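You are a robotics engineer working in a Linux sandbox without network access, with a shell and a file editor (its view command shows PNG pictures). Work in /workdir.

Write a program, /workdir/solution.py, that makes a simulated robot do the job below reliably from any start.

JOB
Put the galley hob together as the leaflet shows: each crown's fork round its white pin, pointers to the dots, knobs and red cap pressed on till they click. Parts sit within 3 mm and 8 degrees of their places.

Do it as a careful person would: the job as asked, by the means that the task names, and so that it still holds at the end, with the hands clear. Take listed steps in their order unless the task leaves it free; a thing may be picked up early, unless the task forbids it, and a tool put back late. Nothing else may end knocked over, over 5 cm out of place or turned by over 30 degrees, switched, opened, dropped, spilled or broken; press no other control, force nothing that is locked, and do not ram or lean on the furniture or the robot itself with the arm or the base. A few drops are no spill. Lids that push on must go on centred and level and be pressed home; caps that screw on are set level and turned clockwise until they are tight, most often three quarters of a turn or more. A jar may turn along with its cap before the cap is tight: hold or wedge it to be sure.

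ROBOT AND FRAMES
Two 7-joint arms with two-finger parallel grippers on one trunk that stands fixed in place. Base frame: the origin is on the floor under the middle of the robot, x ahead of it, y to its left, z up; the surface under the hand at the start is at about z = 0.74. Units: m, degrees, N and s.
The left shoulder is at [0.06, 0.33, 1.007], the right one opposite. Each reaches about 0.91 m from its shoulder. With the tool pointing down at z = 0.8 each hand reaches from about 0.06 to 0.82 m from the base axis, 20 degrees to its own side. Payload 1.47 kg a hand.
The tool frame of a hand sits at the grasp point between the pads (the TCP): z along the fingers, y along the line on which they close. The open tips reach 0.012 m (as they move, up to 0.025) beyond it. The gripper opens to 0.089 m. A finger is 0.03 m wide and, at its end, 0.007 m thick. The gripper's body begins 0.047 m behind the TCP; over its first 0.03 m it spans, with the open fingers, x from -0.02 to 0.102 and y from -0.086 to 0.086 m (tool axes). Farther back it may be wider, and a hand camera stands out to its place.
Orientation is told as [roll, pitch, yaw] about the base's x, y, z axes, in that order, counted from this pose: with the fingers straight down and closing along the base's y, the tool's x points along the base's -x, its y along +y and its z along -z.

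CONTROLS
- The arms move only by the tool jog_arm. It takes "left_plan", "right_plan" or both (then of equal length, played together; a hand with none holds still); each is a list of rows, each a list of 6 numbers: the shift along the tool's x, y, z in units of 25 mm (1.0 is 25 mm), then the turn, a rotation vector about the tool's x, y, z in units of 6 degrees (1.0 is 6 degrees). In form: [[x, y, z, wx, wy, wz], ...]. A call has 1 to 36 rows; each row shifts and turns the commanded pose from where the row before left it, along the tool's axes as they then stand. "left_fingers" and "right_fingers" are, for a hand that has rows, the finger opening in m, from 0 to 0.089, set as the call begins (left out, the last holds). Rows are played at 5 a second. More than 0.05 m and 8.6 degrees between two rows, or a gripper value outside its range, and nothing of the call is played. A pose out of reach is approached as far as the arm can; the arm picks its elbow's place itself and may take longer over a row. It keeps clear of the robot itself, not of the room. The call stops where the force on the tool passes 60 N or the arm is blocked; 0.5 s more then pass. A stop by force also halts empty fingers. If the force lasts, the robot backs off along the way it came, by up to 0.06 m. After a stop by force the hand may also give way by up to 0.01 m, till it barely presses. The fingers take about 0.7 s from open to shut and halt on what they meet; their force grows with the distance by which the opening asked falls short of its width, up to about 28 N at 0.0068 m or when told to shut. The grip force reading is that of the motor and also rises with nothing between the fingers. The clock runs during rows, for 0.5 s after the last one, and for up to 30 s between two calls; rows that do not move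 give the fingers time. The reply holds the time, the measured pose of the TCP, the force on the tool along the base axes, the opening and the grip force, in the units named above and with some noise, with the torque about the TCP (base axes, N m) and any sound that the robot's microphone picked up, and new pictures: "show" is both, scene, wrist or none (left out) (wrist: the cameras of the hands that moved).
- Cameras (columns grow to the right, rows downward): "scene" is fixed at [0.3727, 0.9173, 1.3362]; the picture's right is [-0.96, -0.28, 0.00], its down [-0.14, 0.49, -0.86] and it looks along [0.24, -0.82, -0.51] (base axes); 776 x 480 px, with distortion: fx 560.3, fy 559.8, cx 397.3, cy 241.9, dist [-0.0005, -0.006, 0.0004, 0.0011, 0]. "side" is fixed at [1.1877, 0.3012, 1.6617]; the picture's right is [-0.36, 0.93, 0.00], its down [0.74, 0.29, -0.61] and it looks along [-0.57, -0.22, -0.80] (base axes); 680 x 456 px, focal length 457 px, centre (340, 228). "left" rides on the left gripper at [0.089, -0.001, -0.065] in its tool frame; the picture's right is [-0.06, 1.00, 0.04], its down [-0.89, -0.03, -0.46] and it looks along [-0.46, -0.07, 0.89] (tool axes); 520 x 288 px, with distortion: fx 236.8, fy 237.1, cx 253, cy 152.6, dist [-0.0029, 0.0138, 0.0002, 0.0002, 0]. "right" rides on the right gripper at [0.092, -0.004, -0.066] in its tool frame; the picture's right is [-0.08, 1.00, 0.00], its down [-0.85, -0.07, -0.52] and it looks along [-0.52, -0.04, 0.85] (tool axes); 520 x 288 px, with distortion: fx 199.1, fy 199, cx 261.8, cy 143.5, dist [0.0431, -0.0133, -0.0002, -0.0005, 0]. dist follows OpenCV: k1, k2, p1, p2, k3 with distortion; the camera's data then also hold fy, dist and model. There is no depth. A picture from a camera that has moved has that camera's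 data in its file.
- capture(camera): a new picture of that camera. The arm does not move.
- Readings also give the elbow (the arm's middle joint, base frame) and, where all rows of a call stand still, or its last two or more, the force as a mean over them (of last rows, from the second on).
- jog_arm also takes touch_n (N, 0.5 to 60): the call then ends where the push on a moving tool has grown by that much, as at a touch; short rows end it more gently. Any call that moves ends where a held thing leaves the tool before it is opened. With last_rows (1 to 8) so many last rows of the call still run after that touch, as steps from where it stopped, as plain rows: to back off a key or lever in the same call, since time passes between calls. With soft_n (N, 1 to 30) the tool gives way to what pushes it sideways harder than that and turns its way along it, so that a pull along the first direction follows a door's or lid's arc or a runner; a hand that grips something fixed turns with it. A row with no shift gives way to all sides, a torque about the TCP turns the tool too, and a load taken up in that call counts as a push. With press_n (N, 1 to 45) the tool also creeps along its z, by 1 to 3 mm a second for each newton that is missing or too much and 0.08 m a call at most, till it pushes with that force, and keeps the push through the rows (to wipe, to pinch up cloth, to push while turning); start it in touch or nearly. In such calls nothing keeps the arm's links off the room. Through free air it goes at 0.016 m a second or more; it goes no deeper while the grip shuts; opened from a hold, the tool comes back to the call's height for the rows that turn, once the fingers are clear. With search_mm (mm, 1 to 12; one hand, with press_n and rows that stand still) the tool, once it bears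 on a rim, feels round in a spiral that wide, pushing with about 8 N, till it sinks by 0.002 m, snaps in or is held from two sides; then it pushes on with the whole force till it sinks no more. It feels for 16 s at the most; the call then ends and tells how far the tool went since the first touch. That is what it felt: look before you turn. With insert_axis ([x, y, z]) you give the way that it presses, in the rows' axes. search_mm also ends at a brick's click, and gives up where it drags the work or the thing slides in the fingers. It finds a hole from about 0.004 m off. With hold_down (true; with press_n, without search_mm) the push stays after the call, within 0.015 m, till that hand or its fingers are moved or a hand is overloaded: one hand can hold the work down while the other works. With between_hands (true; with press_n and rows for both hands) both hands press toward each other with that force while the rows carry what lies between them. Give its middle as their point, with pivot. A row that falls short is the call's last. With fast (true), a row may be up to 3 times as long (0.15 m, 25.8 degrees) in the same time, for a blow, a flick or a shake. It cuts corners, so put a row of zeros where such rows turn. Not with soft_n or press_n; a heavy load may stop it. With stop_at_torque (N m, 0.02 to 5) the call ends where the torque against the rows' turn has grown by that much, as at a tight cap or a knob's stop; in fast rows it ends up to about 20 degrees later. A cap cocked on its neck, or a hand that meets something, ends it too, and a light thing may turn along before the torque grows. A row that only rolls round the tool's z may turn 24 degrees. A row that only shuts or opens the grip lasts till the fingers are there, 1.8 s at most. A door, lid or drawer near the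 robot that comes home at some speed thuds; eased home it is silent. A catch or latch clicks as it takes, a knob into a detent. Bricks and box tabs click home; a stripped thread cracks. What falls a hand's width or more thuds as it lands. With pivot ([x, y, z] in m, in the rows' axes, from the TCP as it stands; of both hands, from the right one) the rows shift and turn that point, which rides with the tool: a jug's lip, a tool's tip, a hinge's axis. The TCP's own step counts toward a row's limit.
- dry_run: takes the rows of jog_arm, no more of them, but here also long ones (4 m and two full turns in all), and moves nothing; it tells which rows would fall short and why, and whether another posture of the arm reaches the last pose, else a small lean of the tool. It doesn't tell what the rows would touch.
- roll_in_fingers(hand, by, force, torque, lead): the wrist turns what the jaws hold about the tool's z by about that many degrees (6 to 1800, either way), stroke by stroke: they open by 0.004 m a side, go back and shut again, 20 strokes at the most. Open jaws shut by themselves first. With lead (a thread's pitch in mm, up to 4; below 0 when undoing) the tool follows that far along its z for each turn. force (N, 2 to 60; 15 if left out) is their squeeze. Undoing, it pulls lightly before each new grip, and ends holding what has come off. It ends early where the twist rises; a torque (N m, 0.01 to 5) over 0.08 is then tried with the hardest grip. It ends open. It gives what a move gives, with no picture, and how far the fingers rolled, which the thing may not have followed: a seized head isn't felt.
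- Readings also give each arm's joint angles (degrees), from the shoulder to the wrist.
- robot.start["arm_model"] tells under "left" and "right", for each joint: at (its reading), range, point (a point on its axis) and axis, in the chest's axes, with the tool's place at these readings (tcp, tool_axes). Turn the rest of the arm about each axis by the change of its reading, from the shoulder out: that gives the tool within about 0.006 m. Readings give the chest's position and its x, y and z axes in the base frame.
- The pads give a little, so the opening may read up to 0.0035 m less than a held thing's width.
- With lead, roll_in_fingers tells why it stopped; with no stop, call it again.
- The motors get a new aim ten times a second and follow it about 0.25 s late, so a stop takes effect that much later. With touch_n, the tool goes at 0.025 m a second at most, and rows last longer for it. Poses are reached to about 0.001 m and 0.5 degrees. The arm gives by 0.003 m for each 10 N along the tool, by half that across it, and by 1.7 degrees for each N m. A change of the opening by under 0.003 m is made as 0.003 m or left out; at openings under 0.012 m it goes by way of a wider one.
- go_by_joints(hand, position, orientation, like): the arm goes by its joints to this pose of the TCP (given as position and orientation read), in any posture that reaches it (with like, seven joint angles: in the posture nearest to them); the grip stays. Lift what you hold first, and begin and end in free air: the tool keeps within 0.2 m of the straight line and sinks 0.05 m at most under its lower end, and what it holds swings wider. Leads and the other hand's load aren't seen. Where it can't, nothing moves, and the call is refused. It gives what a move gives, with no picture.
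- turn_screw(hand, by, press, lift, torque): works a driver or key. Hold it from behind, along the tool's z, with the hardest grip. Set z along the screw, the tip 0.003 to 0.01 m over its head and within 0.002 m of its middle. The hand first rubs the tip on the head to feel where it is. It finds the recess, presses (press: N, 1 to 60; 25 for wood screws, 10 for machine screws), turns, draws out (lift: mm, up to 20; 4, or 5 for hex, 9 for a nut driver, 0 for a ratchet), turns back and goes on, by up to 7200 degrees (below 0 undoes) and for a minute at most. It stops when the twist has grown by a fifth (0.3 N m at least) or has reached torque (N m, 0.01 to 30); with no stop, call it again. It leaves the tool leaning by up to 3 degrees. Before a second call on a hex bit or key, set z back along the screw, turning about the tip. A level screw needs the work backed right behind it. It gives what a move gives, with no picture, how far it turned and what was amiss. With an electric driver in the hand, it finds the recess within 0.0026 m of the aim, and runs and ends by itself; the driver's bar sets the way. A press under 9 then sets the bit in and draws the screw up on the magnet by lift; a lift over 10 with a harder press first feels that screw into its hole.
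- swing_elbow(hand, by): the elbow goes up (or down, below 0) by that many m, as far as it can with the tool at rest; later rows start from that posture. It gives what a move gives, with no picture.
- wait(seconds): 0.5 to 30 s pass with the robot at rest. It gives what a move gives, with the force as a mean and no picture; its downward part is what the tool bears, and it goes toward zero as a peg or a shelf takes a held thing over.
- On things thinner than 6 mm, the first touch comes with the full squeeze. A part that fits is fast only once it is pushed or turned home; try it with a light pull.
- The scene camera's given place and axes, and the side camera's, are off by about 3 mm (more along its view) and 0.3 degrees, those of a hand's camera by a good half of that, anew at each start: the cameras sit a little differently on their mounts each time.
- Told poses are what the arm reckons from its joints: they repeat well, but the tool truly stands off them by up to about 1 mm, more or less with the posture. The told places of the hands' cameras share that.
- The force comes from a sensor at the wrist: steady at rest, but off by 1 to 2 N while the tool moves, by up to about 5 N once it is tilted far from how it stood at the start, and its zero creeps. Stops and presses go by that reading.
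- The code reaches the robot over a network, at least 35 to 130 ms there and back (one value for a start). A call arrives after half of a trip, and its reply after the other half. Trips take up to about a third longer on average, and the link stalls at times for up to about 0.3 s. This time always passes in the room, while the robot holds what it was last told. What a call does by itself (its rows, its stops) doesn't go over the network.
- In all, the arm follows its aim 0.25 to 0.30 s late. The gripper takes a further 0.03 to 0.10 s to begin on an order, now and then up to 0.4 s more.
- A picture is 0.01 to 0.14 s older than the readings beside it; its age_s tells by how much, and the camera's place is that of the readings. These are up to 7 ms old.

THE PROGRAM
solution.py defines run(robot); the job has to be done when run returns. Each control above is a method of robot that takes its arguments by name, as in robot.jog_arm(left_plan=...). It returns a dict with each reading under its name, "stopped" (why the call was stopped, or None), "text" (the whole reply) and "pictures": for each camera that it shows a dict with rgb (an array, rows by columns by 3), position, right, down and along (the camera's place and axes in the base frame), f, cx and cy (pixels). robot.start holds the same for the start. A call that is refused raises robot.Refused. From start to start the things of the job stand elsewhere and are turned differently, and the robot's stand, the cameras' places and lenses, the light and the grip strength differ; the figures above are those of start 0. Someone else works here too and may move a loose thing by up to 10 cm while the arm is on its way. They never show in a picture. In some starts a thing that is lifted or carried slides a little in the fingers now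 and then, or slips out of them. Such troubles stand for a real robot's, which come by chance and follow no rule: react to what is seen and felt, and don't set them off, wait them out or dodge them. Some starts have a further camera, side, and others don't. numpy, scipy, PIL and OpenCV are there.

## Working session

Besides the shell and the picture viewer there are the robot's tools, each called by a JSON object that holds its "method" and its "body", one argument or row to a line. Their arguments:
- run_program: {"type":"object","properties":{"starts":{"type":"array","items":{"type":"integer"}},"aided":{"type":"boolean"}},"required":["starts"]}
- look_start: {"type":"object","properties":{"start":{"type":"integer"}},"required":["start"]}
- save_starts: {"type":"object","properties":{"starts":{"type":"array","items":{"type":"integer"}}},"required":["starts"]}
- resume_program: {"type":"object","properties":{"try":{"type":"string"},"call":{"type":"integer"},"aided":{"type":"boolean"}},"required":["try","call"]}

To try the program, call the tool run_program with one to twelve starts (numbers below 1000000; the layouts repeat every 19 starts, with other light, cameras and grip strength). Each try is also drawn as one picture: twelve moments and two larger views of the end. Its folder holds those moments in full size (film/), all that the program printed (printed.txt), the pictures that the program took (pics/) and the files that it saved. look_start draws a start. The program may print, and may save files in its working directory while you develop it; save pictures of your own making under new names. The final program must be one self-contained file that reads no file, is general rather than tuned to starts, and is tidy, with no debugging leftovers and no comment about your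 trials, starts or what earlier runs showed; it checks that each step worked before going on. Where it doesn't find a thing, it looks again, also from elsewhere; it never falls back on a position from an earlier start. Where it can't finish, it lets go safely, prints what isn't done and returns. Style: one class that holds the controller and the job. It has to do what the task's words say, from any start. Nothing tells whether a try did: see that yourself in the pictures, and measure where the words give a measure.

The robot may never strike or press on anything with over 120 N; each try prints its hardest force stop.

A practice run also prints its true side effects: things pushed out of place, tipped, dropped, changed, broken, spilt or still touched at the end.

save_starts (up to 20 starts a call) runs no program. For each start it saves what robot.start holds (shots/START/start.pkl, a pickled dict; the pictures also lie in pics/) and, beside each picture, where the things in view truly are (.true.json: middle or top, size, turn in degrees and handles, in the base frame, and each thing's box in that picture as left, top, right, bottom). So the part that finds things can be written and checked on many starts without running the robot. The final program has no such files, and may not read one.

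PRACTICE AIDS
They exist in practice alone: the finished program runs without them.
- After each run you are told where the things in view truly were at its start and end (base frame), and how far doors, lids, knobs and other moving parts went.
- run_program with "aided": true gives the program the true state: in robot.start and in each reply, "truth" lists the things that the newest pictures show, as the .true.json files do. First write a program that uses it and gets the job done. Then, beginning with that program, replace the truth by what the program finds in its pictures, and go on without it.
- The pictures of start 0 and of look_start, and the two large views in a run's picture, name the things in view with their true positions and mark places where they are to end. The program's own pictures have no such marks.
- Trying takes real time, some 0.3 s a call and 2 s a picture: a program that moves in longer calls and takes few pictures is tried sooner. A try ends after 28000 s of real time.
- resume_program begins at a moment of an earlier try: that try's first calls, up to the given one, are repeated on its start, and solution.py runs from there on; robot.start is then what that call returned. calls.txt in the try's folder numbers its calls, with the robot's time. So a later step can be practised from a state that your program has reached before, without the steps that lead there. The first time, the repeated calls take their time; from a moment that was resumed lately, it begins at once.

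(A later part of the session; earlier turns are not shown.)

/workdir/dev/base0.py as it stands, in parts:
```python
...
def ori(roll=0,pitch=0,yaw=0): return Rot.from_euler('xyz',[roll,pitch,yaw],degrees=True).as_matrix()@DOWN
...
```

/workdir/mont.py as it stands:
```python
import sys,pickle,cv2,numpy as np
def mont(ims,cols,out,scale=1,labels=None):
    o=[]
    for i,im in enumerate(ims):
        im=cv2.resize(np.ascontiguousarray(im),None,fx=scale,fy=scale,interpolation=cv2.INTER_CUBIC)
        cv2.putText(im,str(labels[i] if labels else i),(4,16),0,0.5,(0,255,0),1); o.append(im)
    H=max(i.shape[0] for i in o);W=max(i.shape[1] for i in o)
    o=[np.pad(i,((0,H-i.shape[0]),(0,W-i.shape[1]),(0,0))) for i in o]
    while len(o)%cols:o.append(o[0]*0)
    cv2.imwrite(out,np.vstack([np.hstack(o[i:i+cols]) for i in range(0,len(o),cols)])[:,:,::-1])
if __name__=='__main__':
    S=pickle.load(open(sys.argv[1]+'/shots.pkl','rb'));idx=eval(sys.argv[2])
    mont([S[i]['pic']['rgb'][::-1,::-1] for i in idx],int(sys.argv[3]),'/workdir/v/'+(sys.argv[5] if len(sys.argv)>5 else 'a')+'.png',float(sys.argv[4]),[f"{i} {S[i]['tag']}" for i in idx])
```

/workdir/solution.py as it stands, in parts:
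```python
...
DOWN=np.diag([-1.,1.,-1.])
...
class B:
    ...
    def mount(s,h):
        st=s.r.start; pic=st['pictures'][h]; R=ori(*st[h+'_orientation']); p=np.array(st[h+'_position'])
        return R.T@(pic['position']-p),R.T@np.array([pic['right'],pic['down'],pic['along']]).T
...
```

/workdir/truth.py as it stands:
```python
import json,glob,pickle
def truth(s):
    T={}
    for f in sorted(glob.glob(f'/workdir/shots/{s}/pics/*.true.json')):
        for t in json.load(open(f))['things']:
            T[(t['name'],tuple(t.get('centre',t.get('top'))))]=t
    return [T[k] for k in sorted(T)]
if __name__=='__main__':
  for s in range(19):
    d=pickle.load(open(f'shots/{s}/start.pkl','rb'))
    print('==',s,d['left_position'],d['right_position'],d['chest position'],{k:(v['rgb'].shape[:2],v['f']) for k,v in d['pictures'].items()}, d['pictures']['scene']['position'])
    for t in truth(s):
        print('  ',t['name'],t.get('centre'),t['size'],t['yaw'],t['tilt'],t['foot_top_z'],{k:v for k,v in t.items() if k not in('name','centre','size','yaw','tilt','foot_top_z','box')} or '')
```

```bash
cd /workdir; cut -c1-200 runs/003_start0/printed.txt | grep -v '^\(left\|right\|chest\|clock\)' | head -38;  grep grip runs/003_start0/printed.txt | grep -v force; python3 mont.py runs/003_start0 [0,1,2,4,5,6,7,8,10,11,12,14,16,17] 3 1.0 b
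```

```text
move left [0.56 0.33 0.95] err mm [0.2 0.8 0. ] deg [ 0.   0.  -0.2] None [24.6, 7.4, -25.8, 111.7, 3.6, 61.7, -163.0] F [0.4, -0.2, -0.2] w 0.089 t 2.1
   wait [0.5601, 0.3303, 0.95] [0.0, -0.1, 19.7] [0.3, -0.1, -0.2] [0.02, 0.04, 0.0] 0.089 0.0
   wait [0.5601, 0.3303, 0.9499] [0.0, -0.1, 19.7] [0.3, -0.1, -0.1] [0.02, 0.04, 0.0] 0.089 0.1
   wait [0.5601, 0.3303, 0.9499] [0.0, -0.1, 19.7] [0.2, 0.0, 0.0] [0.01, 0.02, 0.0] 0.089 0.0
[0.5606, 0.3305, 0.8997]
[0.56, 0.3301, 0.85]
   wait [0.5603, 0.33, 0.8501] [0.0, -0.1, 19.7] [0.1, -0.1, 0.0] [0.01, 0.01, 0.0] 0.089 0.0
   wait [0.5603, 0.33, 0.8502] [0.0, -0.1, 19.7] [0.1, 0.0, 0.0] [0.0, 0.01, 0.0] 0.089 0.0
move left [0.56 0.33 0.78] err mm [-0.9  0.1  0.2] deg [-0.1  0.2  0.3] None [22.0, 24.1, -22.4, 121.3, 15.0, 37.4, -170.3] F [0.5, -0.3, -0.2] w 0.089 t 10.6
   wait [0.5594, 0.3304, 0.7801] [0.0, 0.2, 20.3] [0.2, -0.5, -0.1] [0.08, 0.02, 0.0] 0.089 0.1
move left [0.56  0.33  0.745] err mm [-0.1  0.7 13.2] deg [-0.1  0.2  0.3] stopped in row 14 (left hand): the force on the tool changed by as much as was asked; the commanded pose now lies on the row'
   wait [0.56, 0.3307, 0.7583] [0.0, 0.2, 20.3] [0.2, -0.4, 0.3] [0.08, 0.03, -0.01] 0.089 0.0
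move left [0.56 0.33 0.78] err mm [-0.7 -0.5  0. ] deg [ 0.1 -0.3 -0.2] None [18.8, 23.4, -19.0, 121.8, 12.5, 36.3, -169.0] F [0.0, -0.5, 0.0] w 0.0602 t 16.9
   wait [0.5594, 0.3295, 0.78] [0.0, -0.3, 19.8] [-0.1, -0.4, 0.0] [0.06, -0.01, 0.0] 0.0602 0.1
move left [0.56  0.33  0.745] err mm [-0.3 -1.4 22.1] deg [ 0.1 -0.3 -0.2] stopped in row 9 (left hand): the force on the tool changed by as much as was asked; the commanded pose now lies on the row's
   wait [0.5597, 0.3286, 0.7671] [-0.1, -0.3, 19.8] [0.4, 0.0, 0.6] [0.01, 0.08, -0.01] 0.0602 0.1
move left [0.56 0.33 0.78] err mm [-0.3  0.6 -0.5] deg [-0.1  0.2 -0.3] None [18.1, 23.6, -18.4, 121.3, 12.3, 37.0, -169.1] F [0.4, -0.4, 0.0] w 0.04 t 22.8
   wait [0.5596, 0.3306, 0.7794] [0.0, 0.2, 19.7] [0.3, -0.5, -0.1] [0.08, 0.04, -0.01] 0.04 0.1
move left [0.56  0.33  0.745] err mm [ 0.4  0.7 25.2] deg [-0.1  0.2  0.2] stopped in row 8 (left hand): the force on the tool changed by as much as was asked; the commanded pose now lies on the row's
   wait [0.5605, 0.3307, 0.7702] [0.0, 0.2, 20.2] [-0.3, -0.4, 0.3] [0.08, -0.04, 0.01] 0.04 0.1
move left [0.56 0.33 0.78] err mm [-0.8 -0.1 -0.3] deg [ 0.  -0.1 -0.2] None [17.9, 23.4, -18.1, 121.6, 11.9, 36.5, -168.6] F [0.0, 0.2, -0.2] w 0.0198 t 28.6
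   wait [0.5592, 0.3299, 0.7797] [0.0, -0.1, 19.8] [0.2, 0.2, -0.2] [-0.02, 0.03, 0.0] 0.0198 0.0
move left [0.56  0.33  0.745] err mm [-0.2  0.4 26. ] deg [ 0.  -0.1 -0.2] stopped in row 7 (left hand): the force on the tool changed by as much as was asked; the commanded pose now lies on the row's
   wait [0.5597, 0.3303, 0.771] [0.0, -0.1, 19.8] [0.1, -0.3, 0.0] [0.05, 0.02, 0.0] 0.0198 0.0
move left [0.56 0.33 0.78] err mm [-0.6  0.1 -0.7] deg [0.  0.  0.3] None [17.7, 23.4, -17.9, 121.6, 11.7, 36.6, -168.0] F [0.0, 0.1, -0.3] w 0.0 t 33.6
   wait [0.5596, 0.3302, 0.7793] [0.0, 0.0, 20.3] [0.2, 0.2, -0.2] [-0.02, 0.02, -0.01] 0.0 22.6
move left [0.56  0.33  0.745] err mm [ 0.5 -0.5 25.1] deg [0.  0.  0.3] stopped in row 8 (left hand): the force on the tool changed by as much as was asked; the commanded pose now lies on the row's li
   wait [0.5604, 0.3295, 0.7701] [0.0, 0.0, 20.3] [-0.1, 0.0, 0.0] [0.01, -0.03, 0.0] 0.0 22.3
move left [0.56 0.33 0.85] err mm [-0.7  0.2 -0.1] deg [-0.1  0.2 -0.3] None [18.0, 15.1, -18.8, 119.3, 6.7, 46.7, -165.2] F [0.1, -0.2, -0.5] w 0.0701 t 38.7
move left [0.6493 0.2994 0.87  ] err mm [ 0.4 -0.3  0.5] deg [ 0.1  0.  -0. ] None [15.4, 29.2, -15.0, 94.7, 8.5, 57.3, -167.3] F [-0.3, -0.4, 0.2] w 0.0602 t 40.0
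move left [0.6493 0.2994 0.772 ] err mm [ 0.4 -0.1 -1.1] deg [ 0.1 -0.1  0.1] None [14.9, 38.2, -13.8, 98.2, 11.8, 45.0, -169.4] F [0.1, 0.0, -0.2] w 0.0602 t 42.7
   grip 0 [0.6499, 0.2993, 0.7709] [0.0, -0.1, -0.3] 0.0403 28.1 None
   wait [0.6499, 0.2994, 0.7709] [0.1, -0.2, 15.1] [0.2, -0.1, 0.0] [0.01, 0.03, 0.01] 0.0403 27.9
move left [0.6493 0.2994 0.87  ] err mm [-0.6  0.6 -0.3] deg [0.1 0.1 0.1] None [16.6, 29.3, -16.6, 94.9, 9.5, 57.3, -168.0] F [-0.5, -0.4, -0.9] w 0.0403 t 46.4
   wait [0.6491, 0.2998, 0.87] [0.0, 0.0, 15.1] [0.0, 0.0, -1.2] [0.02, 0.0, 0.0] 0.0403 27.8
move left [0.45 0.22 1.  ] err mm [0.5 0.3 0.7] deg [-0.3  0.3 -0.2] None [36.1, -14.1, -18.8, 125.2, -4.5, 68.3, -30.7] F [0.1, -0.3, -0.7] w 0.0403 t 51.1
move left [0.45 0.22 1.  ] err mm [0.1 0.1 0.8] deg [ 0.2 -0.1 -0.2] None [18.5, -13.5, -2.4, 125.5, -0.9, 68.0, 106.3] F [0.0, -0.1, -1.1] w 0.0403 t 55.3
move left [0.45 0.1  1.  ] err mm [ 0.8 -1.   0.2] deg [-0.1 -0.2  0.2] None [23.8, -4.3, 6.5, 116.3, 0.5, 67.8, 120.3] F [0.4, 0.0, -0.4] w 0.0403 t 62.0
left_gripper_width: 0.0
right_gripper_width: 0.089
   grip 0 [0.6499, 0.2993, 0.7709] [0.0, -0.1, -0.3] 0.0403 28.1 None
left_gripper_width: 0.0403
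right_gripper_width: 0.089
   grip 0.06 [0.6492, 0.2992, 0.7734] [-0.1, 0.1, 0.0] 0.0595 0.0 None
   grip 0 [0.5809, 0.4504, 0.7812] [0.3, -0.3, -0.2] 0.0115 28.1 None
   grip 0.03 [0.5799, 0.4497, 0.7819] [-0.2, -0.1, 0.4] 0.0294 0.1 None
   grip 0 [0.774, 0.4541, 0.7705] [-0.3, -0.4, 0.0] 0.0419 27.4 None
   grip 0.06 [0.7733, 0.4554, 0.771] [0.2, -0.1, -0.2] 0.0595 0.1 None
```

View /workdir/v/b.png

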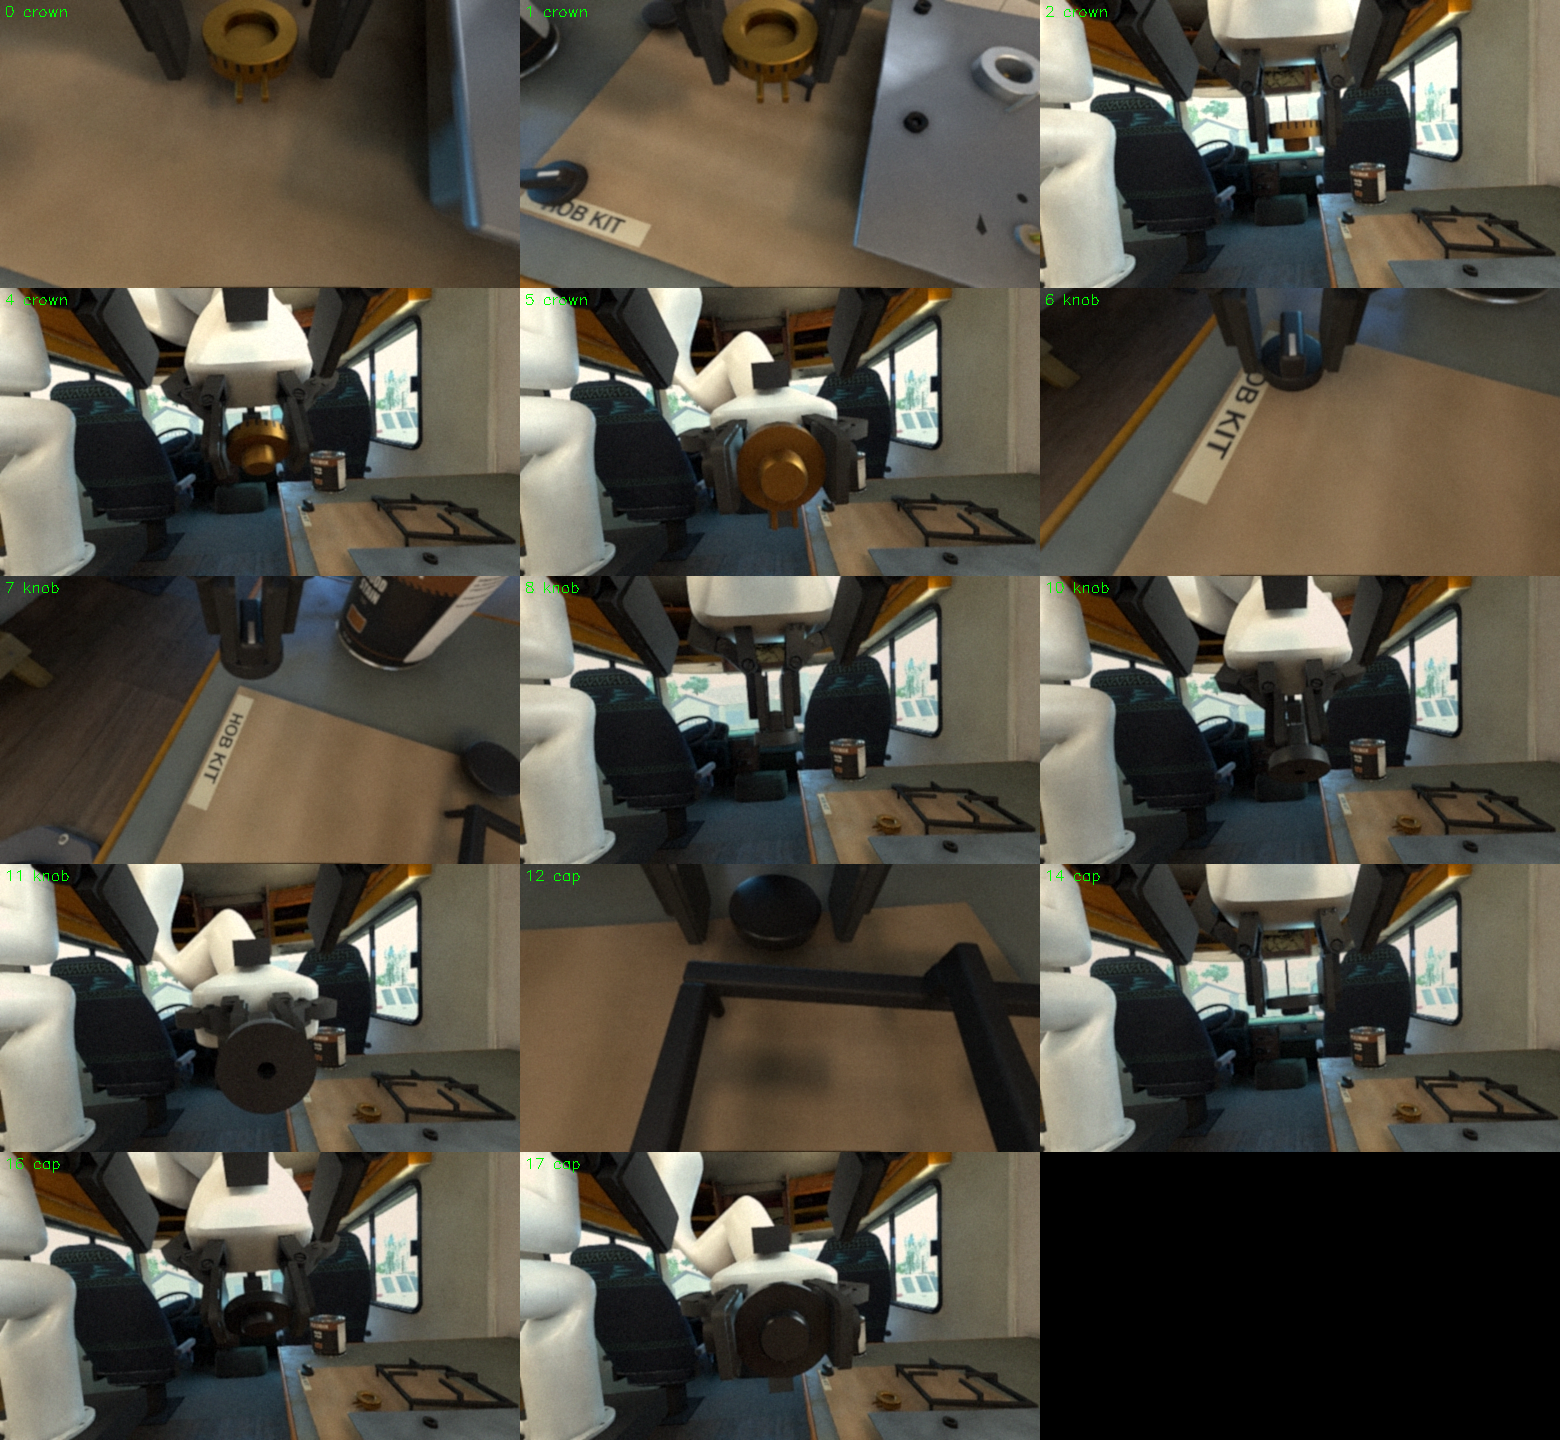

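{"method": "save_starts", "body": {
  "starts": [19,20,21,33,38,52,71,90,31,50]
}}

```text
shots/19: start.pkl, pics/000_scene.true.json, pics/000_right.true.json, pics/000_left.true.json, pics/000_side.true.json
shots/20: start.pkl, pics/000_scene.true.json, pics/000_right.true.json, pics/000_left.true.json, pics/000_side.true.json
shots/21: start.pkl, pics/000_scene.true.json, pics/000_right.true.json, pics/000_left.true.json, pics/000_side.true.json
shots/33: start.pkl, pics/000_scene.true.json, pics/000_right.true.json, pics/000_left.true.json, pics/000_side.true.json
shots/38: start.pkl, pics/000_scene.true.json, pics/000_right.true.json, pics/000_left.true.json, pics/000_side.true.json
shots/52: start.pkl, pics/000_scene.true.json, pics/000_right.true.json, pics/000_left.true.json, pics/000_side.true.json
shots/71: start.pkl, pics/000_scene.true.json, pics/000_right.true.json, pics/000_left.true.json, pics/000_side.true.json
start 90: the simulator could not run this start; take another
shots/31: start.pkl, pics/000_scene.true.json, pics/000_right.true.json, pics/000_left.true.json, pics/000_side.true.json
shots/50: start.pkl, pics/000_scene.true.json, pics/000_right.true.json, pics/000_left.true.json, pics/000_side.true.json
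```

```bash
cd /workdir; cat >> truth.py <<'E'
SH={'control knob':'K','hob kit board':'B','hob pan':'P','igniter cap':'I','large burner cap':'LC','large burner crown':'LR','pan support':'S','small burner cap':'SC','small burner crown':'SR'}
def brief(s):
    return ' | '.join(f"{SH.get(t['name'],t['name'][:5])} {t['centre'][0]:.3f},{t['centre'][1]:.3f} y{t['yaw']:.0f}"+(f" t{t['tilt']}" if t['tilt'] else '')+(' L%s'%t['size'][0] if t['name']=='hob pan' else '') for t in truth(s) if t['name']!='hob kit board')
E
python3 -c "
from truth import *
for s in (0,19,38,14,33,52,71,90,12,31,50): print(s,brief(s))
"
```

```text
0 K 0.465,-0.304 y-154 | K 0.581,0.450 y-163 | P 0.694,0.029 y-95 L0.389 | I 0.516,-0.114 y1 | LC 0.590,-0.337 y-5 | LR 0.604,-0.418 y31 t17 | light 0.782,-0.568 y54 | S 0.738,-0.289 y172 | S 0.791,0.326 y74 | SC 0.776,0.455 y145 | SR 0.644,0.298 y-75
19 K 0.465,-0.304 y-154 | K 0.581,0.450 y-163 | P 0.694,0.029 y-95 L0.389 | I 0.516,-0.114 y1 | LC 0.590,-0.337 y-5 | LR 0.605,-0.417 y32 t18 | S 0.738,-0.289 y172 | S 0.791,0.326 y74 | SC 0.776,0.455 y145 | SR 0.644,0.298 y-75
38 K 0.465,-0.304 y-154 | K 0.581,0.450 y-163 | P 0.694,0.029 y-95 L0.389 | I 0.516,-0.114 y1 | LC 0.590,-0.337 y-5 | LR 0.605,-0.417 y32 t19 | S 0.738,-0.289 y172 | S 0.791,0.326 y74 | SC 0.776,0.455 y145 | SR 0.644,0.298 y-75
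14 K 0.487,0.141 y162 t19 | K 0.495,0.670 y-10 | P 0.654,0.287 y-83 L0.41 | I 0.598,-0.158 y177 t90 | LC 0.677,-0.151 y-122 | LR 0.608,0.032 y-103 | S 0.692,0.654 y-10 t2 | S 0.758,-0.004 y100 | SC 0.541,0.629 y7 | SR 0.454,0.348 y-19 t25
33 K 0.487,0.141 y162 t19 | K 0.495,0.670 y-10 | I 0.589,-0.151 y-177 t90 | LC 0.677,-0.151 y-122 | LR 0.608,0.032 y-103 | light 0.599,-0.305 y115 | S 0.692,0.654 y-10 t2 | S 0.758,-0.004 y100 | SC 0.541,0.629 y7 | SR 0.442,0.348 y-20 t43
52 K 0.487,0.141 y162 t19 | K 0.495,0.670 y-10 | P 0.654,0.287 y-83 L0.41 | I 0.591,-0.153 y176 t90 | LC 0.677,-0.151 y-122 | LR 0.608,0.032 y-103 | S 0.692,0.654 y-10 t2 | S 0.758,-0.004 y100 | SC 0.541,0.629 y7 | SR 0.444,0.348 y-21 t43 | wood  0.582,-0.306 y128
71 K 0.487,0.141 y162 t19 | K 0.495,0.670 y-10 | I 0.598,-0.155 y163 t87 | LC 0.677,-0.151 y-122 | LR 0.608,0.032 y-103 | S 0.692,0.653 y-10 t2 | S 0.758,-0.004 y100 | SC 0.541,0.629 y7 | SR 0.443,0.348 y-21 t43 | wood  0.581,-0.306 y128
90 
12 K 0.493,-0.459 y-153 | K 0.584,0.263 y-136 | I 0.481,-0.243 y-127 t24 | LC 0.602,-0.439 y-102 | LR 0.584,-0.281 y-116 | S 0.724,-0.343 y-18 | S 0.792,0.256 y76 | SC 0.661,0.391 y115 | SR 0.640,0.208 y-76
31 K 0.494,-0.459 y-153 | K 0.584,0.263 y-136 | P 0.685,-0.045 y-96 L0.37 | I 0.482,-0.242 y-126 t27 | LC 0.602,-0.439 y-102 | LR 0.585,-0.281 y-116 | S 0.725,-0.342 y-18 | S 0.792,0.256 y76 | SC 0.661,0.391 y115 | SR 0.640,0.208 y-76
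50 K 0.493,-0.459 y-153 | K 0.584,0.263 y-136 | P 0.685,-0.045 y-96 L0.37 | I 0.481,-0.243 y-127 t24 | LC 0.602,-0.439 y-102 | LR 0.584,-0.281 y-116 | S 0.724,-0.343 y-18 | S 0.792,0.256 y76 | SC 0.661,0.391 y115 | SR 0.640,0.208 y-76
```

```bash
cd /workdir; cat > dev/kin.py <<'E'
import pickle,numpy as np
from scipy.spatial.transform import Rotation as Rot
from scipy.optimize import least_squares
d=pickle.load(open('/workdir/shots/0/start.pkl','rb'))
def fk(h,q):
    m=d['arm_model'][h];T=np.eye(4)
    for a,p,ax,x in zip(m['at'],m['point'],m['axis'],q):
        R=Rot.from_rotvec(np.array(ax)/np.linalg.norm(ax)*(x-a),degrees=True).as_matrix()
        S=np.eye(4);S[:3,:3]=R;S[:3,3]=p-R@p;T=T@S
    E=np.eye(4);E[:3,:3]=np.array(m['tool_axes']).T;E[:3,3]=m['tcp']
    T=T@E;T[2,3]+=1.007
    return T
if __name__=='__main__':
    np.set_printoptions(precision=3,suppress=True)
    for h in('left','right'):
        for q in ([0,0,0,110,0,70,0],[20,20,0,90,0,40,30]):
            print(h,q);print(fk(h,q)[:3])
    for s in range(19):
        e=pickle.load(open(f'/workdir/shots/{s}/start.pkl','rb'));print(e['left_joint angles'],e['right_joint angles'],e['left_orientation'],e['right_orientation'])
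    from base0 import ori
    for s in range(0,19):
        e=pickle.load(open(f'/workdir/shots/{s}/start.pkl','rb'));o=[]
        for h in('left','right'):
            p=e['pictures'][h];R=ori(*e[h+'_orientation']);c=R.T@(p['position']-e[h+'_position']);C=R.T@np.array([p['right'],p['down'],p['along']]).T
            x=C.T@(np.array([0,0,0.015])-c)
            o+=[c,C[:,2].round(2),int(p['cy']+p['fy']*x[1]/x[2])]
        print(*o)
E
cd dev; python3 kin.py
```

```text
left [0, 0, 0, 110, 0, 70, 0]
[[ 1.    -0.     0.     0.537]
 [-0.    -1.    -0.     0.33 ]
 [ 0.     0.    -1.     1.009]]
left [20, 20, 0, 90, 0, 40, 30]
[[ 0.876  0.111  0.47   0.706]
 [ 0.213 -0.962 -0.171  0.095]
 [ 0.433  0.25  -0.866  1.044]]
right [0, 0, 0, 110, 0, 70, 0]
[[ 1.     0.     0.     0.537]
 [ 0.    -1.    -0.    -0.33 ]
 [ 0.     0.    -1.     1.009]]
right [20, 20, 0, 90, 0, 40, 30]
[[ 0.876 -0.111  0.47   0.706]
 [-0.213 -0.962  0.171 -0.095]
 [ 0.433 -0.25  -0.866  1.044]]
[40.9, -7.9, -11.7, 113.4, -1.7, 74.3, -150.2] [104.6, -40.6, -80.4, 101.5, -40.0, 87.4, -150.7] [0.0, 0.0, 0.1] [0.0, 0.0, 0.1]
[-97.3, -27.0, 84.3, 110.1, 28.0, 74.7, 158.2] [35.8, -6.7, -6.2, 109.9, -0.7, 76.8, -150.2] [0.0, 0.0, 0.0] [0.0, 0.0, -0.1]
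[30.0, -4.8, 0.3, 112.9, 0.0, 71.8, -149.7] [-56.4, -15.0, 3.0, 122.7, 0.9, 72.3, 126.3] [0.0, 0.0, 0.0] [0.0, 0.0, 0.0]
[27.6, 7.5, 11.9, 89.3, -1.6, 83.4, -140.4] [-62.2, -16.5, 43.5, 116.8, 11.7, 75.6, 157.2] [0.0, 0.0, 0.0] [0.0, 0.0, 0.0]
[28.6, 8.0, 11.2, 86.2, -1.7, 85.9, -140.2] [72.6, -58.7, -41.3, 122.6, -35.7, 105.2, -142.6] [0.1, -0.1, 0.0] [0.0, 0.0, 0.0]
[26.5, 5.0, 11.2, 92.8, -1.0, 82.4, -142.2] [-75.9, -18.6, 45.5, 118.3, 13.6, 75.3, 144.5] [0.1, 0.0, 0.1] [0.0, 0.0, 0.0]
[71.5, -28.3, -40.5, 118.9, -18.1, 83.7, -143.4] [57.5, -20.9, -19.0, 115.4, -6.6, 84.5, -139.7] [0.1, 0.0, 0.0] [0.1, 0.0, -0.1]
[36.2, -10.6, 3.1, 113.9, 0.6, 76.7, -140.9] [-61.7, -20.6, 44.0, 122.2, 14.8, 73.5, 156.1] [0.0, 0.0, 0.0] [0.0, 0.0, 0.0]
[27.3, 5.5, 10.7, 95.9, -1.0, 78.7, -141.7] [61.8, -43.0, -34.3, 125.0, -22.6, 92.4, -145.7] [0.0, 0.1, 0.1] [0.1, 0.0, 0.0]
[57.2, -27.0, -20.4, 121.9, -9.1, 83.8, -140.2] [66.1, -16.1, -36.4, 118.7, -9.8, 74.4, -146.8] [0.0, 0.0, -0.1] [0.1, -0.1, 0.2]
[29.1, 12.4, 14.5, 91.4, -3.2, 76.5, -135.9] [-72.6, -22.5, 44.1, 121.9, 15.9, 75.2, 145.0] [0.0, 0.0, 0.1] [-0.1, 0.0, 0.1]
[37.7, -7.9, -8.8, 113.3, -1.2, 74.5, -150.7] [81.9, -44.9, -50.4, 119.4, -33.0, 92.4, -140.2] [0.0, 0.0, 0.0] [0.0, -0.1, 0.0]
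[36.3, -10.6, 2.6, 106.0, 0.7, 84.7, -141.2] [75.7, -51.1, -53.2, 127.2, -38.7, 89.6, -143.9] [-0.1, 0.2, 0.1] [-0.1, 0.0, 0.0]
[43.7, -20.7, -8.3, 118.4, -3.0, 82.1, -143.7] [91.4, -38.0, -51.7, 117.8, -29.0, 88.2, -132.5] [0.0, 0.0, 0.0] [0.0, -0.1, -0.1]
[47.2, -30.8, -25.4, 126.1, -12.8, 82.4, -153.3] [31.3, -6.0, -1.8, 114.7, -0.2, 71.3, -150.4] [0.0, 0.0, 0.0] [0.0, 0.0, -0.1]
[43.6, -20.6, -8.2, 119.6, -2.9, 80.9, -143.7] [65.7, -24.5, -38.8, 127.6, -15.7, 72.7, -145.7] [0.0, 0.0, 0.0] [0.0, 0.2, 0.0]
[48.4, -16.0, -10.3, 117.0, -2.9, 78.8, -140.9] [87.9, -39.3, -56.4, 120.0, -32.0, 85.3, -138.5] [0.0, 0.0, 0.0] [0.0, 0.0, 0.0]
[72.0, -26.1, -42.2, 123.0, -17.6, 77.6, -143.2] [-38.2, -15.3, -5.4, 119.9, -1.5, 75.3, 137.0] [0.0, 0.0, 0.0] [0.0, 0.0, 0.0]
[35.6, -9.0, 4.7, 109.0, 0.8, 79.8, -139.9] [-60.2, -38.4, 45.5, 130.4, 26.8, 79.8, 153.1] [-0.1, 0.0, 0.0] [0.1, -0.1, 0.1]
[ 0.088 -0.001 -0.065] [-0.46 -0.07  0.88] 239 [ 0.092 -0.004 -0.065] [-0.52 -0.04  0.85] 204
[ 0.088 -0.002 -0.068] [-0.55 -0.01  0.83] 188 [ 0.089  0.003 -0.068] [-0.49  0.06  0.87] 213
[ 0.084 -0.002 -0.066] [-0.56  0.05  0.83] 199 [ 0.085 -0.001 -0.064] [-0.52 -0.04  0.85] 219
[ 0.087 -0.001 -0.069] [-0.47 -0.01  0.88] 220 [ 0.089  0.002 -0.069] [-0.48  0.07  0.87] 214
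[ 0.084 -0.006 -0.064] [-0.49 -0.    0.87] 217 [ 0.085 -0.001 -0.068] [-0.47 -0.04  0.88] 205
[ 0.091 -0.003 -0.071] [-0.52  0.01  0.85] 204 [ 0.087 -0.002 -0.067] [-0.48 -0.    0.88] 208
[ 0.089  0.004 -0.065] [-0.59 -0.05  0.81] 185 [ 0.09  -0.003 -0.063] [-0.56  0.05  0.83] 207
[ 0.091 -0.006 -0.069] [-0.46  0.04  0.89] 235 [ 0.084  0.    -0.065] [-0.47 -0.06  0.88] 222
[ 0.092  0.    -0.068] [-0.52  0.    0.86] 212 [ 0.09   0.007 -0.067] [-0.55 -0.04  0.84] 202
[ 0.092  0.005 -0.069] [-0.55  0.06  0.83] 197 [ 0.089  0.004 -0.068] [-0.54 -0.03  0.84] 198
[ 0.085 -0.002 -0.066] [-0.51 -0.04  0.86] 204 [ 0.084 -0.    -0.067] [-0.5  -0.02  0.87] 206
[ 0.09  -0.004 -0.065] [-0.47  0.03  0.88] 211 [ 0.086 -0.001 -0.067] [-0.58  0.01  0.81] 187
[ 0.09  -0.005 -0.067] [-0.56  0.06  0.83] 203 [ 0.086  0.003 -0.065] [-0.55 -0.06  0.83] 201
[ 0.093 -0.003 -0.069] [-0.45  0.06  0.89] 220 [ 0.089  0.006 -0.064] [-0.49 -0.01  0.87] 207
[ 0.091 -0.005 -0.065] [-0.58  0.02  0.82] 200 [ 0.083  0.001 -0.064] [-0.54 -0.04  0.84] 194
[ 0.085  0.006 -0.071] [-0.46 -0.04  0.89] 227 [ 0.084  0.006 -0.064] [-0.56  0.02  0.83] 190
[ 0.091 -0.006 -0.07 ] [-0.52  0.04  0.85] 215 [ 0.088 -0.004 -0.067] [-0.57  0.03  0.82] 189
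[ 0.091 -0.001 -0.066] [-0.51 -0.01  0.86] 205 [ 0.085 -0.002 -0.067] [-0.49  0.06  0.87] 213
[ 0.085  0.003 -0.07 ] [-0.45  0.02  0.89] 204 [ 0.087 -0.004 -0.07 ] [-0.49 -0.01  0.87] 199
```

```bash
cd /workdir; cat > dev/collect.py <<'E'
import numpy as np, cv2, pickle, time
from scipy.spatial.transform import Rotation
UP=np.array([0,0,1.]); DOWN=np.diag([-1.,1.,-1.])
def rot(v): return Rotation.from_rotvec(v,degrees=True).as_matrix()
def rotvec(R): return Rotation.from_matrix(R).as_rotvec(degrees=True)
def pose(p=(0,0,0),R=np.eye(3)):
    T=np.eye(4);T[:3,:3]=R;T[:3,3]=p;return T
def unit(v): return v/np.linalg.norm(v)
def level(a): return np.array([np.cos(np.radians(a)),np.sin(np.radians(a)),0])
def bearing(v): return np.degrees(np.arctan2(v[1],v[0]))
def wrap(a): return (a+180)%360-180
def swing(a,b):
    c=np.cross(a,b);n=np.linalg.norm(c)
    return c/max(n,1e-12)*np.degrees(np.arctan2(n,a@b))
def tool_axes(heading,lean=0): return rot(UP*heading)@rot([0,-lean,0])@np.diag([1.,-1,-1])
def split(R):
    t=swing(-UP,R[:,2]); return t,bearing(rot(-t)@R[:,0])
SH={'left':np.array([.06,.33,1.007]),'right':np.array([.06,-.33,1.007])};SG={'left':1,'right':-1}
def stretch(h,T):
    v=T[:3,:3].T@(SH[h]-T[:3,3]); return np.hypot(np.hypot(v[0],v[1])-0.076,v[2]+0.247)
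class B:
    def __init__(s,robot):
        s.r=robot;s.last=robot.start;s.shots=[];s.mount={}
        for h in SH:
            p=robot.start['pictures'][h]; s.mount[h]=np.linalg.inv(s.tool(h))@pose(p['position'],np.array([p['right'],p['down'],p['along']]).T)
    def tool(s,h): return pose(s.last[h+'_position'],Rotation.from_euler('xyz',s.last[h+'_orientation'],degrees=True).as_matrix()@DOWN)
    def move(s,h,T,fingers=None,show=None,tag=''):
        A=s.tool(h);t0,h0=split(A[:3,:3]);t1,h1=split(T[:3,:3])
        a0=bearing(A[:3,3]-SH[h])+SG[h]*s.last[h+'_joint angles'][6];a1=bearing(T[:3,3]-SH[h])
        h0=a0+wrap(h0-a0);h1=a1+wrap(h1-a1)
        n=int(np.ceil(max(np.linalg.norm(T[:3,3]-A[:3,3])/0.04,np.hypot(np.linalg.norm(t1-t0),h1-h0)/7,1)))
        rows=[];P=A
        for u in np.arange(1,n+1)/n:
            Q=pose(A[:3,3]+u*(T[:3,3]-A[:3,3]),rot(t0+u*(t1-t0))@tool_axes(h0+u*(h1-h0)))
            D=np.linalg.inv(P)@Q;rows.append([*(D[:3,3]/0.025).tolist(),*(rotvec(D[:3,:3])/6).tolist()]);P=Q
        rows+=[[0]*6]*3
        for i in range(0,len(rows),36):
            a={h+'_plan':rows[i:i+36]}
            if fingers is not None:a[h+'_fingers']=fingers
            if show and i+36>=len(rows):a['show']='wrist'
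            s.last=s.r.jog_arm(**a)
        E=s.tool(h)
        print(tag,h,T[:3,3].round(3),'st %.3f'%stretch(h,T),'err',((E-T)[:3,3]*1000).round(1),rotvec(E[:3,:3]@T[:3,:3].T).round(1),s.last['stopped'],s.last[h+'_joint angles'])
        if show:s.shots.append(dict(cam=h,tag=tag,pic=s.last['pictures'][h],tool=E,mount=s.mount[h],width=s.last[h+'_gripper_width'],truth=s.last.get('truth')))
    def view(s,h,pt,dist,d,heading):
        R=tool_axes(heading,30);M=s.mount[h];R=rot(swing(R@M[:3,2],d))@R
        return pose(pt-d*dist-R@M[:3,3],R)
    def park(s,h,reset=False):
        p=np.array([0.38,0.55*SG[h],1.03]);s.move(h,pose(p,tool_axes(35*SG[h])),tag='park')
        if reset:
            try:s.last=s.r.go_by_joints(hand=h,position=p.tolist(),orientation=[0,0,wrap(35*SG[h]+180)],like=[-35,-15,0,125,0,70,0]);print(s.last[h+'_joint angles'],s.last['clock'])
            except s.r.Refused as e:print('refused',e)
def run(robot):
    b=B(robot);t=time.time()
    for h in SH:
        T=b.tool(h);T[:3,3]=[0.44,0.33*SG[h],1.05];b.move(h,T)
    for h in SH:b.park(h,True)
    for h in SH:
        ys=[0.72,.6,.48,.36,.24,.12] if h=='left' else [-.6,-.48,-.36,-.24,-.12,0]
        for y in ys:
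            x=0.58 if round(y/.12)%2 else 0.70
            b.move(h,b.view(h,np.array([x,y,0.74]),0.34,-UP,0),fingers=0.0,show=True,tag='survey')
        b.park(h)
    T={}
    for s in b.shots:
        for x in s['truth']:T[x['name'],round(x['centre'][1]/5+.0001*0,2) if x['name'] in('pan support','control knob') else 0]=x
    hob=T['hob pan',0];c=np.array(hob['centre'])+[0,0,.005]
    def look(h,p,dist,tx,ty,dh,tag,f):
        az=bearing(p-SH[h]);a=level(az);n=level(az+90)
        for k in range(12):
            d=unit(-UP+a*(tx+0.08*k)+n*ty);V=b.view(h,p,dist,d,az+dh)
            if stretch(h,V)<0.62:break
        A=b.tool(h)
        if np.linalg.norm((A-V)[:2,3])>0.15 and A[2,3]<0.93:
            A[2,3]=0.93;b.move(h,A)
        b.move(h,V,fingers=f,show=True,tag=tag)
    for h in SH:
        n=np.array([0,SG[h],0])
        look(h,c,0.26,0,0,0,'hob',0.089)
        look(h,c-[.03,0,0],0.22,0.1,0.35,50,'hob',0.089)
        look(h,c-[.03,0,0],0.22,0.1,-0.35,-50,'hob',0.089)
        look(h,c,0.24,0.5,0,0,'hob',0.089)
        look(h,c-[.08,0,0],0.19,-0.4,0,0,'hob',0.089)
        look(h,c+[.03,0,0]+n*0.09,0.19,0,0,0,'hob',0.089)
        for k,x in sorted(T.items(),key=lambda kv:SG[h]*kv[1]['centre'][1]):
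            if any(w in k[0] for w in('burner','support','knob','igniter')) and (x['centre'][1]>0)==(h=='left'):
                p=np.array(x['centre']);dist=0.27 if 'support' in k[0] else 0.235
                for tx,ty in((0,0.5),(0,-0.5),(0.5,0)):look(h,p,dist,tx,ty,0,k[0]+' %.3f'%p[1],0.089 if 'support' not in k[0] else 0)
        A=b.tool(h);A[2,3]=0.96;b.move(h,A)
        b.park(h)
    pickle.dump(b.shots,open('shots.pkl','wb'));print(time.time()-t)
E
cp dev/collect.py solution.py
```

```text
(no output)
```

{"method": "run_program", "body": {
  "starts": [0,33],
  "aided": true
}}

```text
start 0: the program ran to its end; ended at 198 s after 71 calls; force stops 0; side effects: none; picture: runs/005_start0/film.png
truly, at the start (base frame, m): large burner crown middle [0.604, -0.418, 0.753], turned 31.0 degrees; large burner cap middle [0.59, -0.337, 0.753], turned -5.0 degrees; pan support middle [0.738, -0.289, 0.769], turned 172.0 degrees; small burner crown middle [0.644, 0.298, 0.757], turned -75.0 degrees; small burner cap middle [0.776, 0.455, 0.753], turned 145.0 degrees; pan support middle [0.791, 0.326, 0.769], turned 74.0 degrees; control knob middle [0.465, -0.304, 0.752], turned -154.0 degrees; control knob middle [0.581, 0.45, 0.757], turned -163.0 degrees; igniter cap middle [0.516, -0.114, 0.754], turned 1.0 degrees; hob pan middle [0.694, 0.029, 0.778], turned -95.0 degrees; hob kit board middle [0.682, 0.03, 0.743], turned -95.0 degrees; light bulb box middle [0.782, -0.568, 0.799], turned 54.0 degrees
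truly, at the end (base frame, m): large burner crown middle [0.604, -0.418, 0.753], turned 31.0 degrees; large burner cap middle [0.59, -0.337, 0.753], turned -5.0 degrees; pan support middle [0.738, -0.289, 0.769], turned 172.0 degrees; small burner crown middle [0.644, 0.298, 0.757], turned -75.0 degrees; small burner cap middle [0.776, 0.455, 0.753], turned 145.0 degrees; pan support middle [0.791, 0.326, 0.769], turned 74.0 degrees; control knob middle [0.465, -0.304, 0.752], turned -154.0 degrees; control knob middle [0.581, 0.45, 0.757], turned -163.0 degrees; igniter cap middle [0.516, -0.114, 0.754], turned 1.0 degrees; light bulb box middle [0.782, -0.568, 0.799], turned 54.0 degrees
ght [ 0.43  -0.163  0.93 ] st 0.157 err [0.1 0.  0.2] [-0.  -0.1  0.3] None [-120.3, 32.6, 135.2, 159.5, -145.8, 17.0, 124.3]
pan support -0.289 right [ 0.699 -0.373  0.915] st 0.469 err [-0.7 -0.1 -0.1] [ 0.1  0.2 -0. ] None [-21.4, 48.5, 7.3, 60.9, -147.2, -51.7, 149.9]
pan support -0.289 right [ 0.69  -0.225  0.922] st 0.469 err [ 0.4 -0.  -0.9] [-0.1  0.  -0. ] None [49.3, 62.1, -65.6, 60.0, -153.0, -51.5, 175.5]
pan support -0.289 right [ 0.624 -0.303  0.898] st 0.318 err [-0.4 -0.2  0.5] [-0.2  0.2  0. ] None [9.4, 10.0, -6.7, 126.0, -174.5, 13.7, 174.4]
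 right [ 0.624 -0.304  0.93 ] st 0.315 err [ 0.1 -0.2 -0.2] [ 0.1 -0.3  0.1] None [9.1, 6.7, -6.8, 124.5, -173.2, 9.4, 172.5]
control knob -0.304 right [ 0.425 -0.373  0.866] st 0.207 err [0.8 0.4 0.4] [ 0.2 -0.1 -0.3] None [-98.2, 14.5, 61.0, 142.9, -126.0, -31.3, 97.4]
control knob -0.304 right [ 0.418 -0.255  0.874] st 0.208 err [-1.  -0.1 -0.5] [-0.2  0.2  0.4] None [-68.8, -73.4, 73.3, 145.4, -111.9, -43.9, 131.1]
control knob -0.304 right [ 0.367 -0.318  0.85 ] st 0.107 err [3.4 5.8 1.6] [-2.3  1.9 -0.4] None [4.4, -33.8, -1.1, 177.0, -167.5, 19.7, 165.2]
 right [ 0.37  -0.312  0.93 ] st 0.064 err [  0.2  -0.2 -78.1] [-0.1 -0.  -0.2] None [4.2, -33.8, -0.9, 177.0, -167.2, 19.7, 165.0]
large burner cap -0.337 right [ 0.545 -0.402  0.867] st 0.318 err [ 0.3 -0.6  0.2] [ 0.1 -0.   0.2] None [110.5, -32.3, -129.7, 112.1, -159.9, -27.3, 143.0]
large burner cap -0.337 right [ 0.546 -0.285  0.875] st 0.318 err [ -1.1 -64.3  -4.4] [29.8 -1.4  0.2] None [170.2, -11.2, -174.7, 119.8, -173.1, -16.9, 169.8]
large burner cap -0.337 right [ 0.491 -0.343  0.851] st 0.202 err [ 1.8 -1.   1.3] [-0.3  1.3  0.1] None [72.9, -45.5, -88.4, 158.4, -153.3, 38.5, 111.6]
large burner crown -0.418 right [ 0.55  -0.476  0.867] st 0.338 err [0.2 0.1 0.5] [ 0.   0.  -0.1] None [122.2, -27.8, -155.7, 110.8, -134.5, -32.5, 122.0]
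large burner crown -0.418 right [ 0.569 -0.36   0.875] st 0.338 err [-10.9 -64.8  -4.3] [29.3 -6.   0.1] None [163.2, -14.6, -176.2, 115.1, -173.1, -17.9, 170.0]
large burner crown -0.418 right [ 0.505 -0.41   0.851] st 0.222 err [ 0.7  0.3 -0.2] [-0.2  0.2 -0.3] None [147.5, 1.9, -156.9, 151.1, -175.0, 27.1, 175.3]
 right [ 0.506 -0.409  0.96 ] st 0.205 err [-1.3 -0.3  0.1] [ 0.1 -0.   0.1] None [162.6, 17.1, -172.9, 144.4, -174.5, 5.2, 174.8]
park right [ 0.38 -0.55  1.03] st 0.413 err [112.4 126.3 -62.6] [-21.8 -46.8  21.2] None [162.3, 16.4, -175.2, 139.4, -175.5, -5.6, 175.6]
163.2124252319336

start 33: the program ran to its end; ended at 211 s after 70 calls; force stops 0; side effects: none; picture: runs/005_start33/film.png
truly, at the start (base frame, m): large burner crown middle [0.608, 0.032, 0.767], turned -103.0 degrees; large burner cap middle [0.677, -0.151, 0.757], turned -122.0 degrees; pan support middle [0.758, -0.004, 0.78], turned 100.0 degrees; small burner crown middle [0.442, 0.348, 0.762], turned -20.0 degrees; small burner cap middle [0.541, 0.629, 0.763], turned 7.0 degrees; pan support middle [0.692, 0.654, 0.777], turned -10.0 degrees; control knob middle [0.487, 0.141, 0.766], turned 162.0 degrees; control knob middle [0.495, 0.67, 0.767], turned -10.0 degrees; igniter cap middle [0.589, -0.151, 0.758], turned -177.0 degrees; light bulb box middle [0.464, 0.851, 0.808], turned -54.0 degrees
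truly, at the end (base frame, m): large burner crown middle [0.608, 0.032, 0.767], turned -103.0 degrees; large burner cap middle [0.677, -0.151, 0.757], turned -122.0 degrees; pan support middle [0.758, -0.004, 0.78], turned 100.0 degrees; small burner crown middle [0.442, 0.348, 0.762], turned -20.0 degrees; small burner cap middle [0.541, 0.629, 0.763], turned 7.0 degrees; pan support middle [0.692, 0.654, 0.777], turned -10.0 degrees; control knob middle [0.487, 0.141, 0.766], turned 162.0 degrees; control knob middle [0.495, 0.67, 0.767], turned -10.0 degrees; igniter cap middle [0.589, -0.151, 0.758], turned -177.0 degrees; light bulb box middle [0.464, 0.851, 0.808], turned -54.0 degrees
0.9, 37.9, 10.5]
hob right [0.622 0.189 0.879] st 0.607 err [-0.4  0.5  0.1] [-0.   0.1 -0.1] None [0.5, 74.0, 63.6, 64.5, -10.2, 43.5, -71.2]
hob right [0.532 0.305 0.884] st 0.619 err [ 0.1  0.4 -0.2] [-0.1 -0.2 -0. ] None [76.9, 62.4, -29.0, 56.3, -30.0, 45.1, 87.1]
hob right [0.572 0.218 0.897] st 0.506 err [-0.3 -0.7  0.5] [0.1 0.3 0.1] None [44.1, 41.8, -6.3, 94.7, -48.9, -16.0, 48.5]
hob right [0.538 0.263 0.887] st 0.599 err [ 0.6 -0.3 -0.4] [-0.1 -0.3  0.1] None [27.0, 54.8, 39.4, 66.7, -37.8, 46.0, 18.7]
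hob right [0.639 0.175 0.884] st 0.588 err [ 0.   0.8 -1. ] [-0.3  0.1  0. ] None [17.5, 53.3, 35.9, 70.6, -37.0, 38.0, 19.4]
 right [0.639 0.176 0.93 ] st 0.596 err [ 0.  -0.7  0.6] [0. 0. 0.] None [16.2, 50.9, 39.7, 68.0, -36.6, 43.9, 18.4]
pan support -0.004 right [ 0.741 -0.084  0.937] st 0.568 err [-0.4 -0.9 -1.2] [ 0.3 -0.  -0.2] None [-27.0, 54.6, 59.0, 81.3, -14.5, 39.7, -0.7]
pan support -0.004 right [0.677 0.054 0.926] st 0.567 err [-0.5  0.4 -0.5] [ 0.1 -0.   0.2] None [22.9, 40.4, 22.0, 78.0, -55.0, 51.1, 38.3]
pan support -0.004 right [ 0.644 -0.044  0.91 ] st 0.406 err [ 0.4 -0.3  0.8] [-0.2  0.2  0. ] None [-11.4, 29.7, 35.1, 104.6, -142.1, 3.3, 126.9]
 right [ 0.645 -0.045  0.93 ] st 0.406 err [-0.4 -0.1 -0.4] [-0.   0.1 -0. ] None [-9.4, 26.9, 32.1, 104.1, -137.7, 0.5, 124.5]
large burner cap -0.151 right [ 0.644 -0.212  0.883] st 0.434 err [-0.1  0.  -0.1] [ 0.1 -0.1 -0.1] None [-13.5, 44.0, 11.4, 78.3, -139.6, -48.0, 139.7]
large burner cap -0.151 right [ 0.61  -0.096  0.872] st 0.434 err [-0.1 -0.1  0.5] [-0.   0.   0.1] None [67.5, 56.0, -61.0, 77.1, -152.5, -43.8, 175.3]
large burner cap -0.151 right [ 0.574 -0.169  0.855] st 0.301 err [-0.4 -0.2  0.2] [ 0.  -0.2 -0.1] None [74.6, 59.3, -75.4, 141.2, -37.6, -64.8, 70.7]
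igniter cap -0.151 right [ 0.558 -0.214  0.884] st 0.356 err [ 0.6  0.1 -0.2] [ 0.1  0.  -0.1] None [40.4, 49.8, -65.5, 109.7, -88.2, -79.9, 104.7]
igniter cap -0.151 right [ 0.52  -0.099  0.873] st 0.355 err [-0.8  0.4 -0.8] [-0.2 -0.1  0. ] None [94.2, 70.9, -93.9, 108.8, -111.9, -51.8, 142.4]
igniter cap -0.151 right [ 0.487 -0.174  0.856] st 0.220 err [ 0.6 -0.3  0.4] [-0.2  0.   0.2] None [85.2, 57.8, -79.5, 158.1, -35.6, -72.6, 64.3]
 right [ 0.487 -0.174  0.96 ] st 0.213 err [-0.4 -1.1 -0.2] [0. 0. 0.] None [100.1, 50.1, -108.9, 154.1, -62.8, -63.0, 77.2]
park right [ 0.38 -0.55  1.03] st 0.413 err [-0.3  1.  -1.3] [ 0.4 -0.   0.1] None [21.9, 43.9, -95.7, 96.0, -136.3, -89.9, 138.5]
177.4128189086914
```

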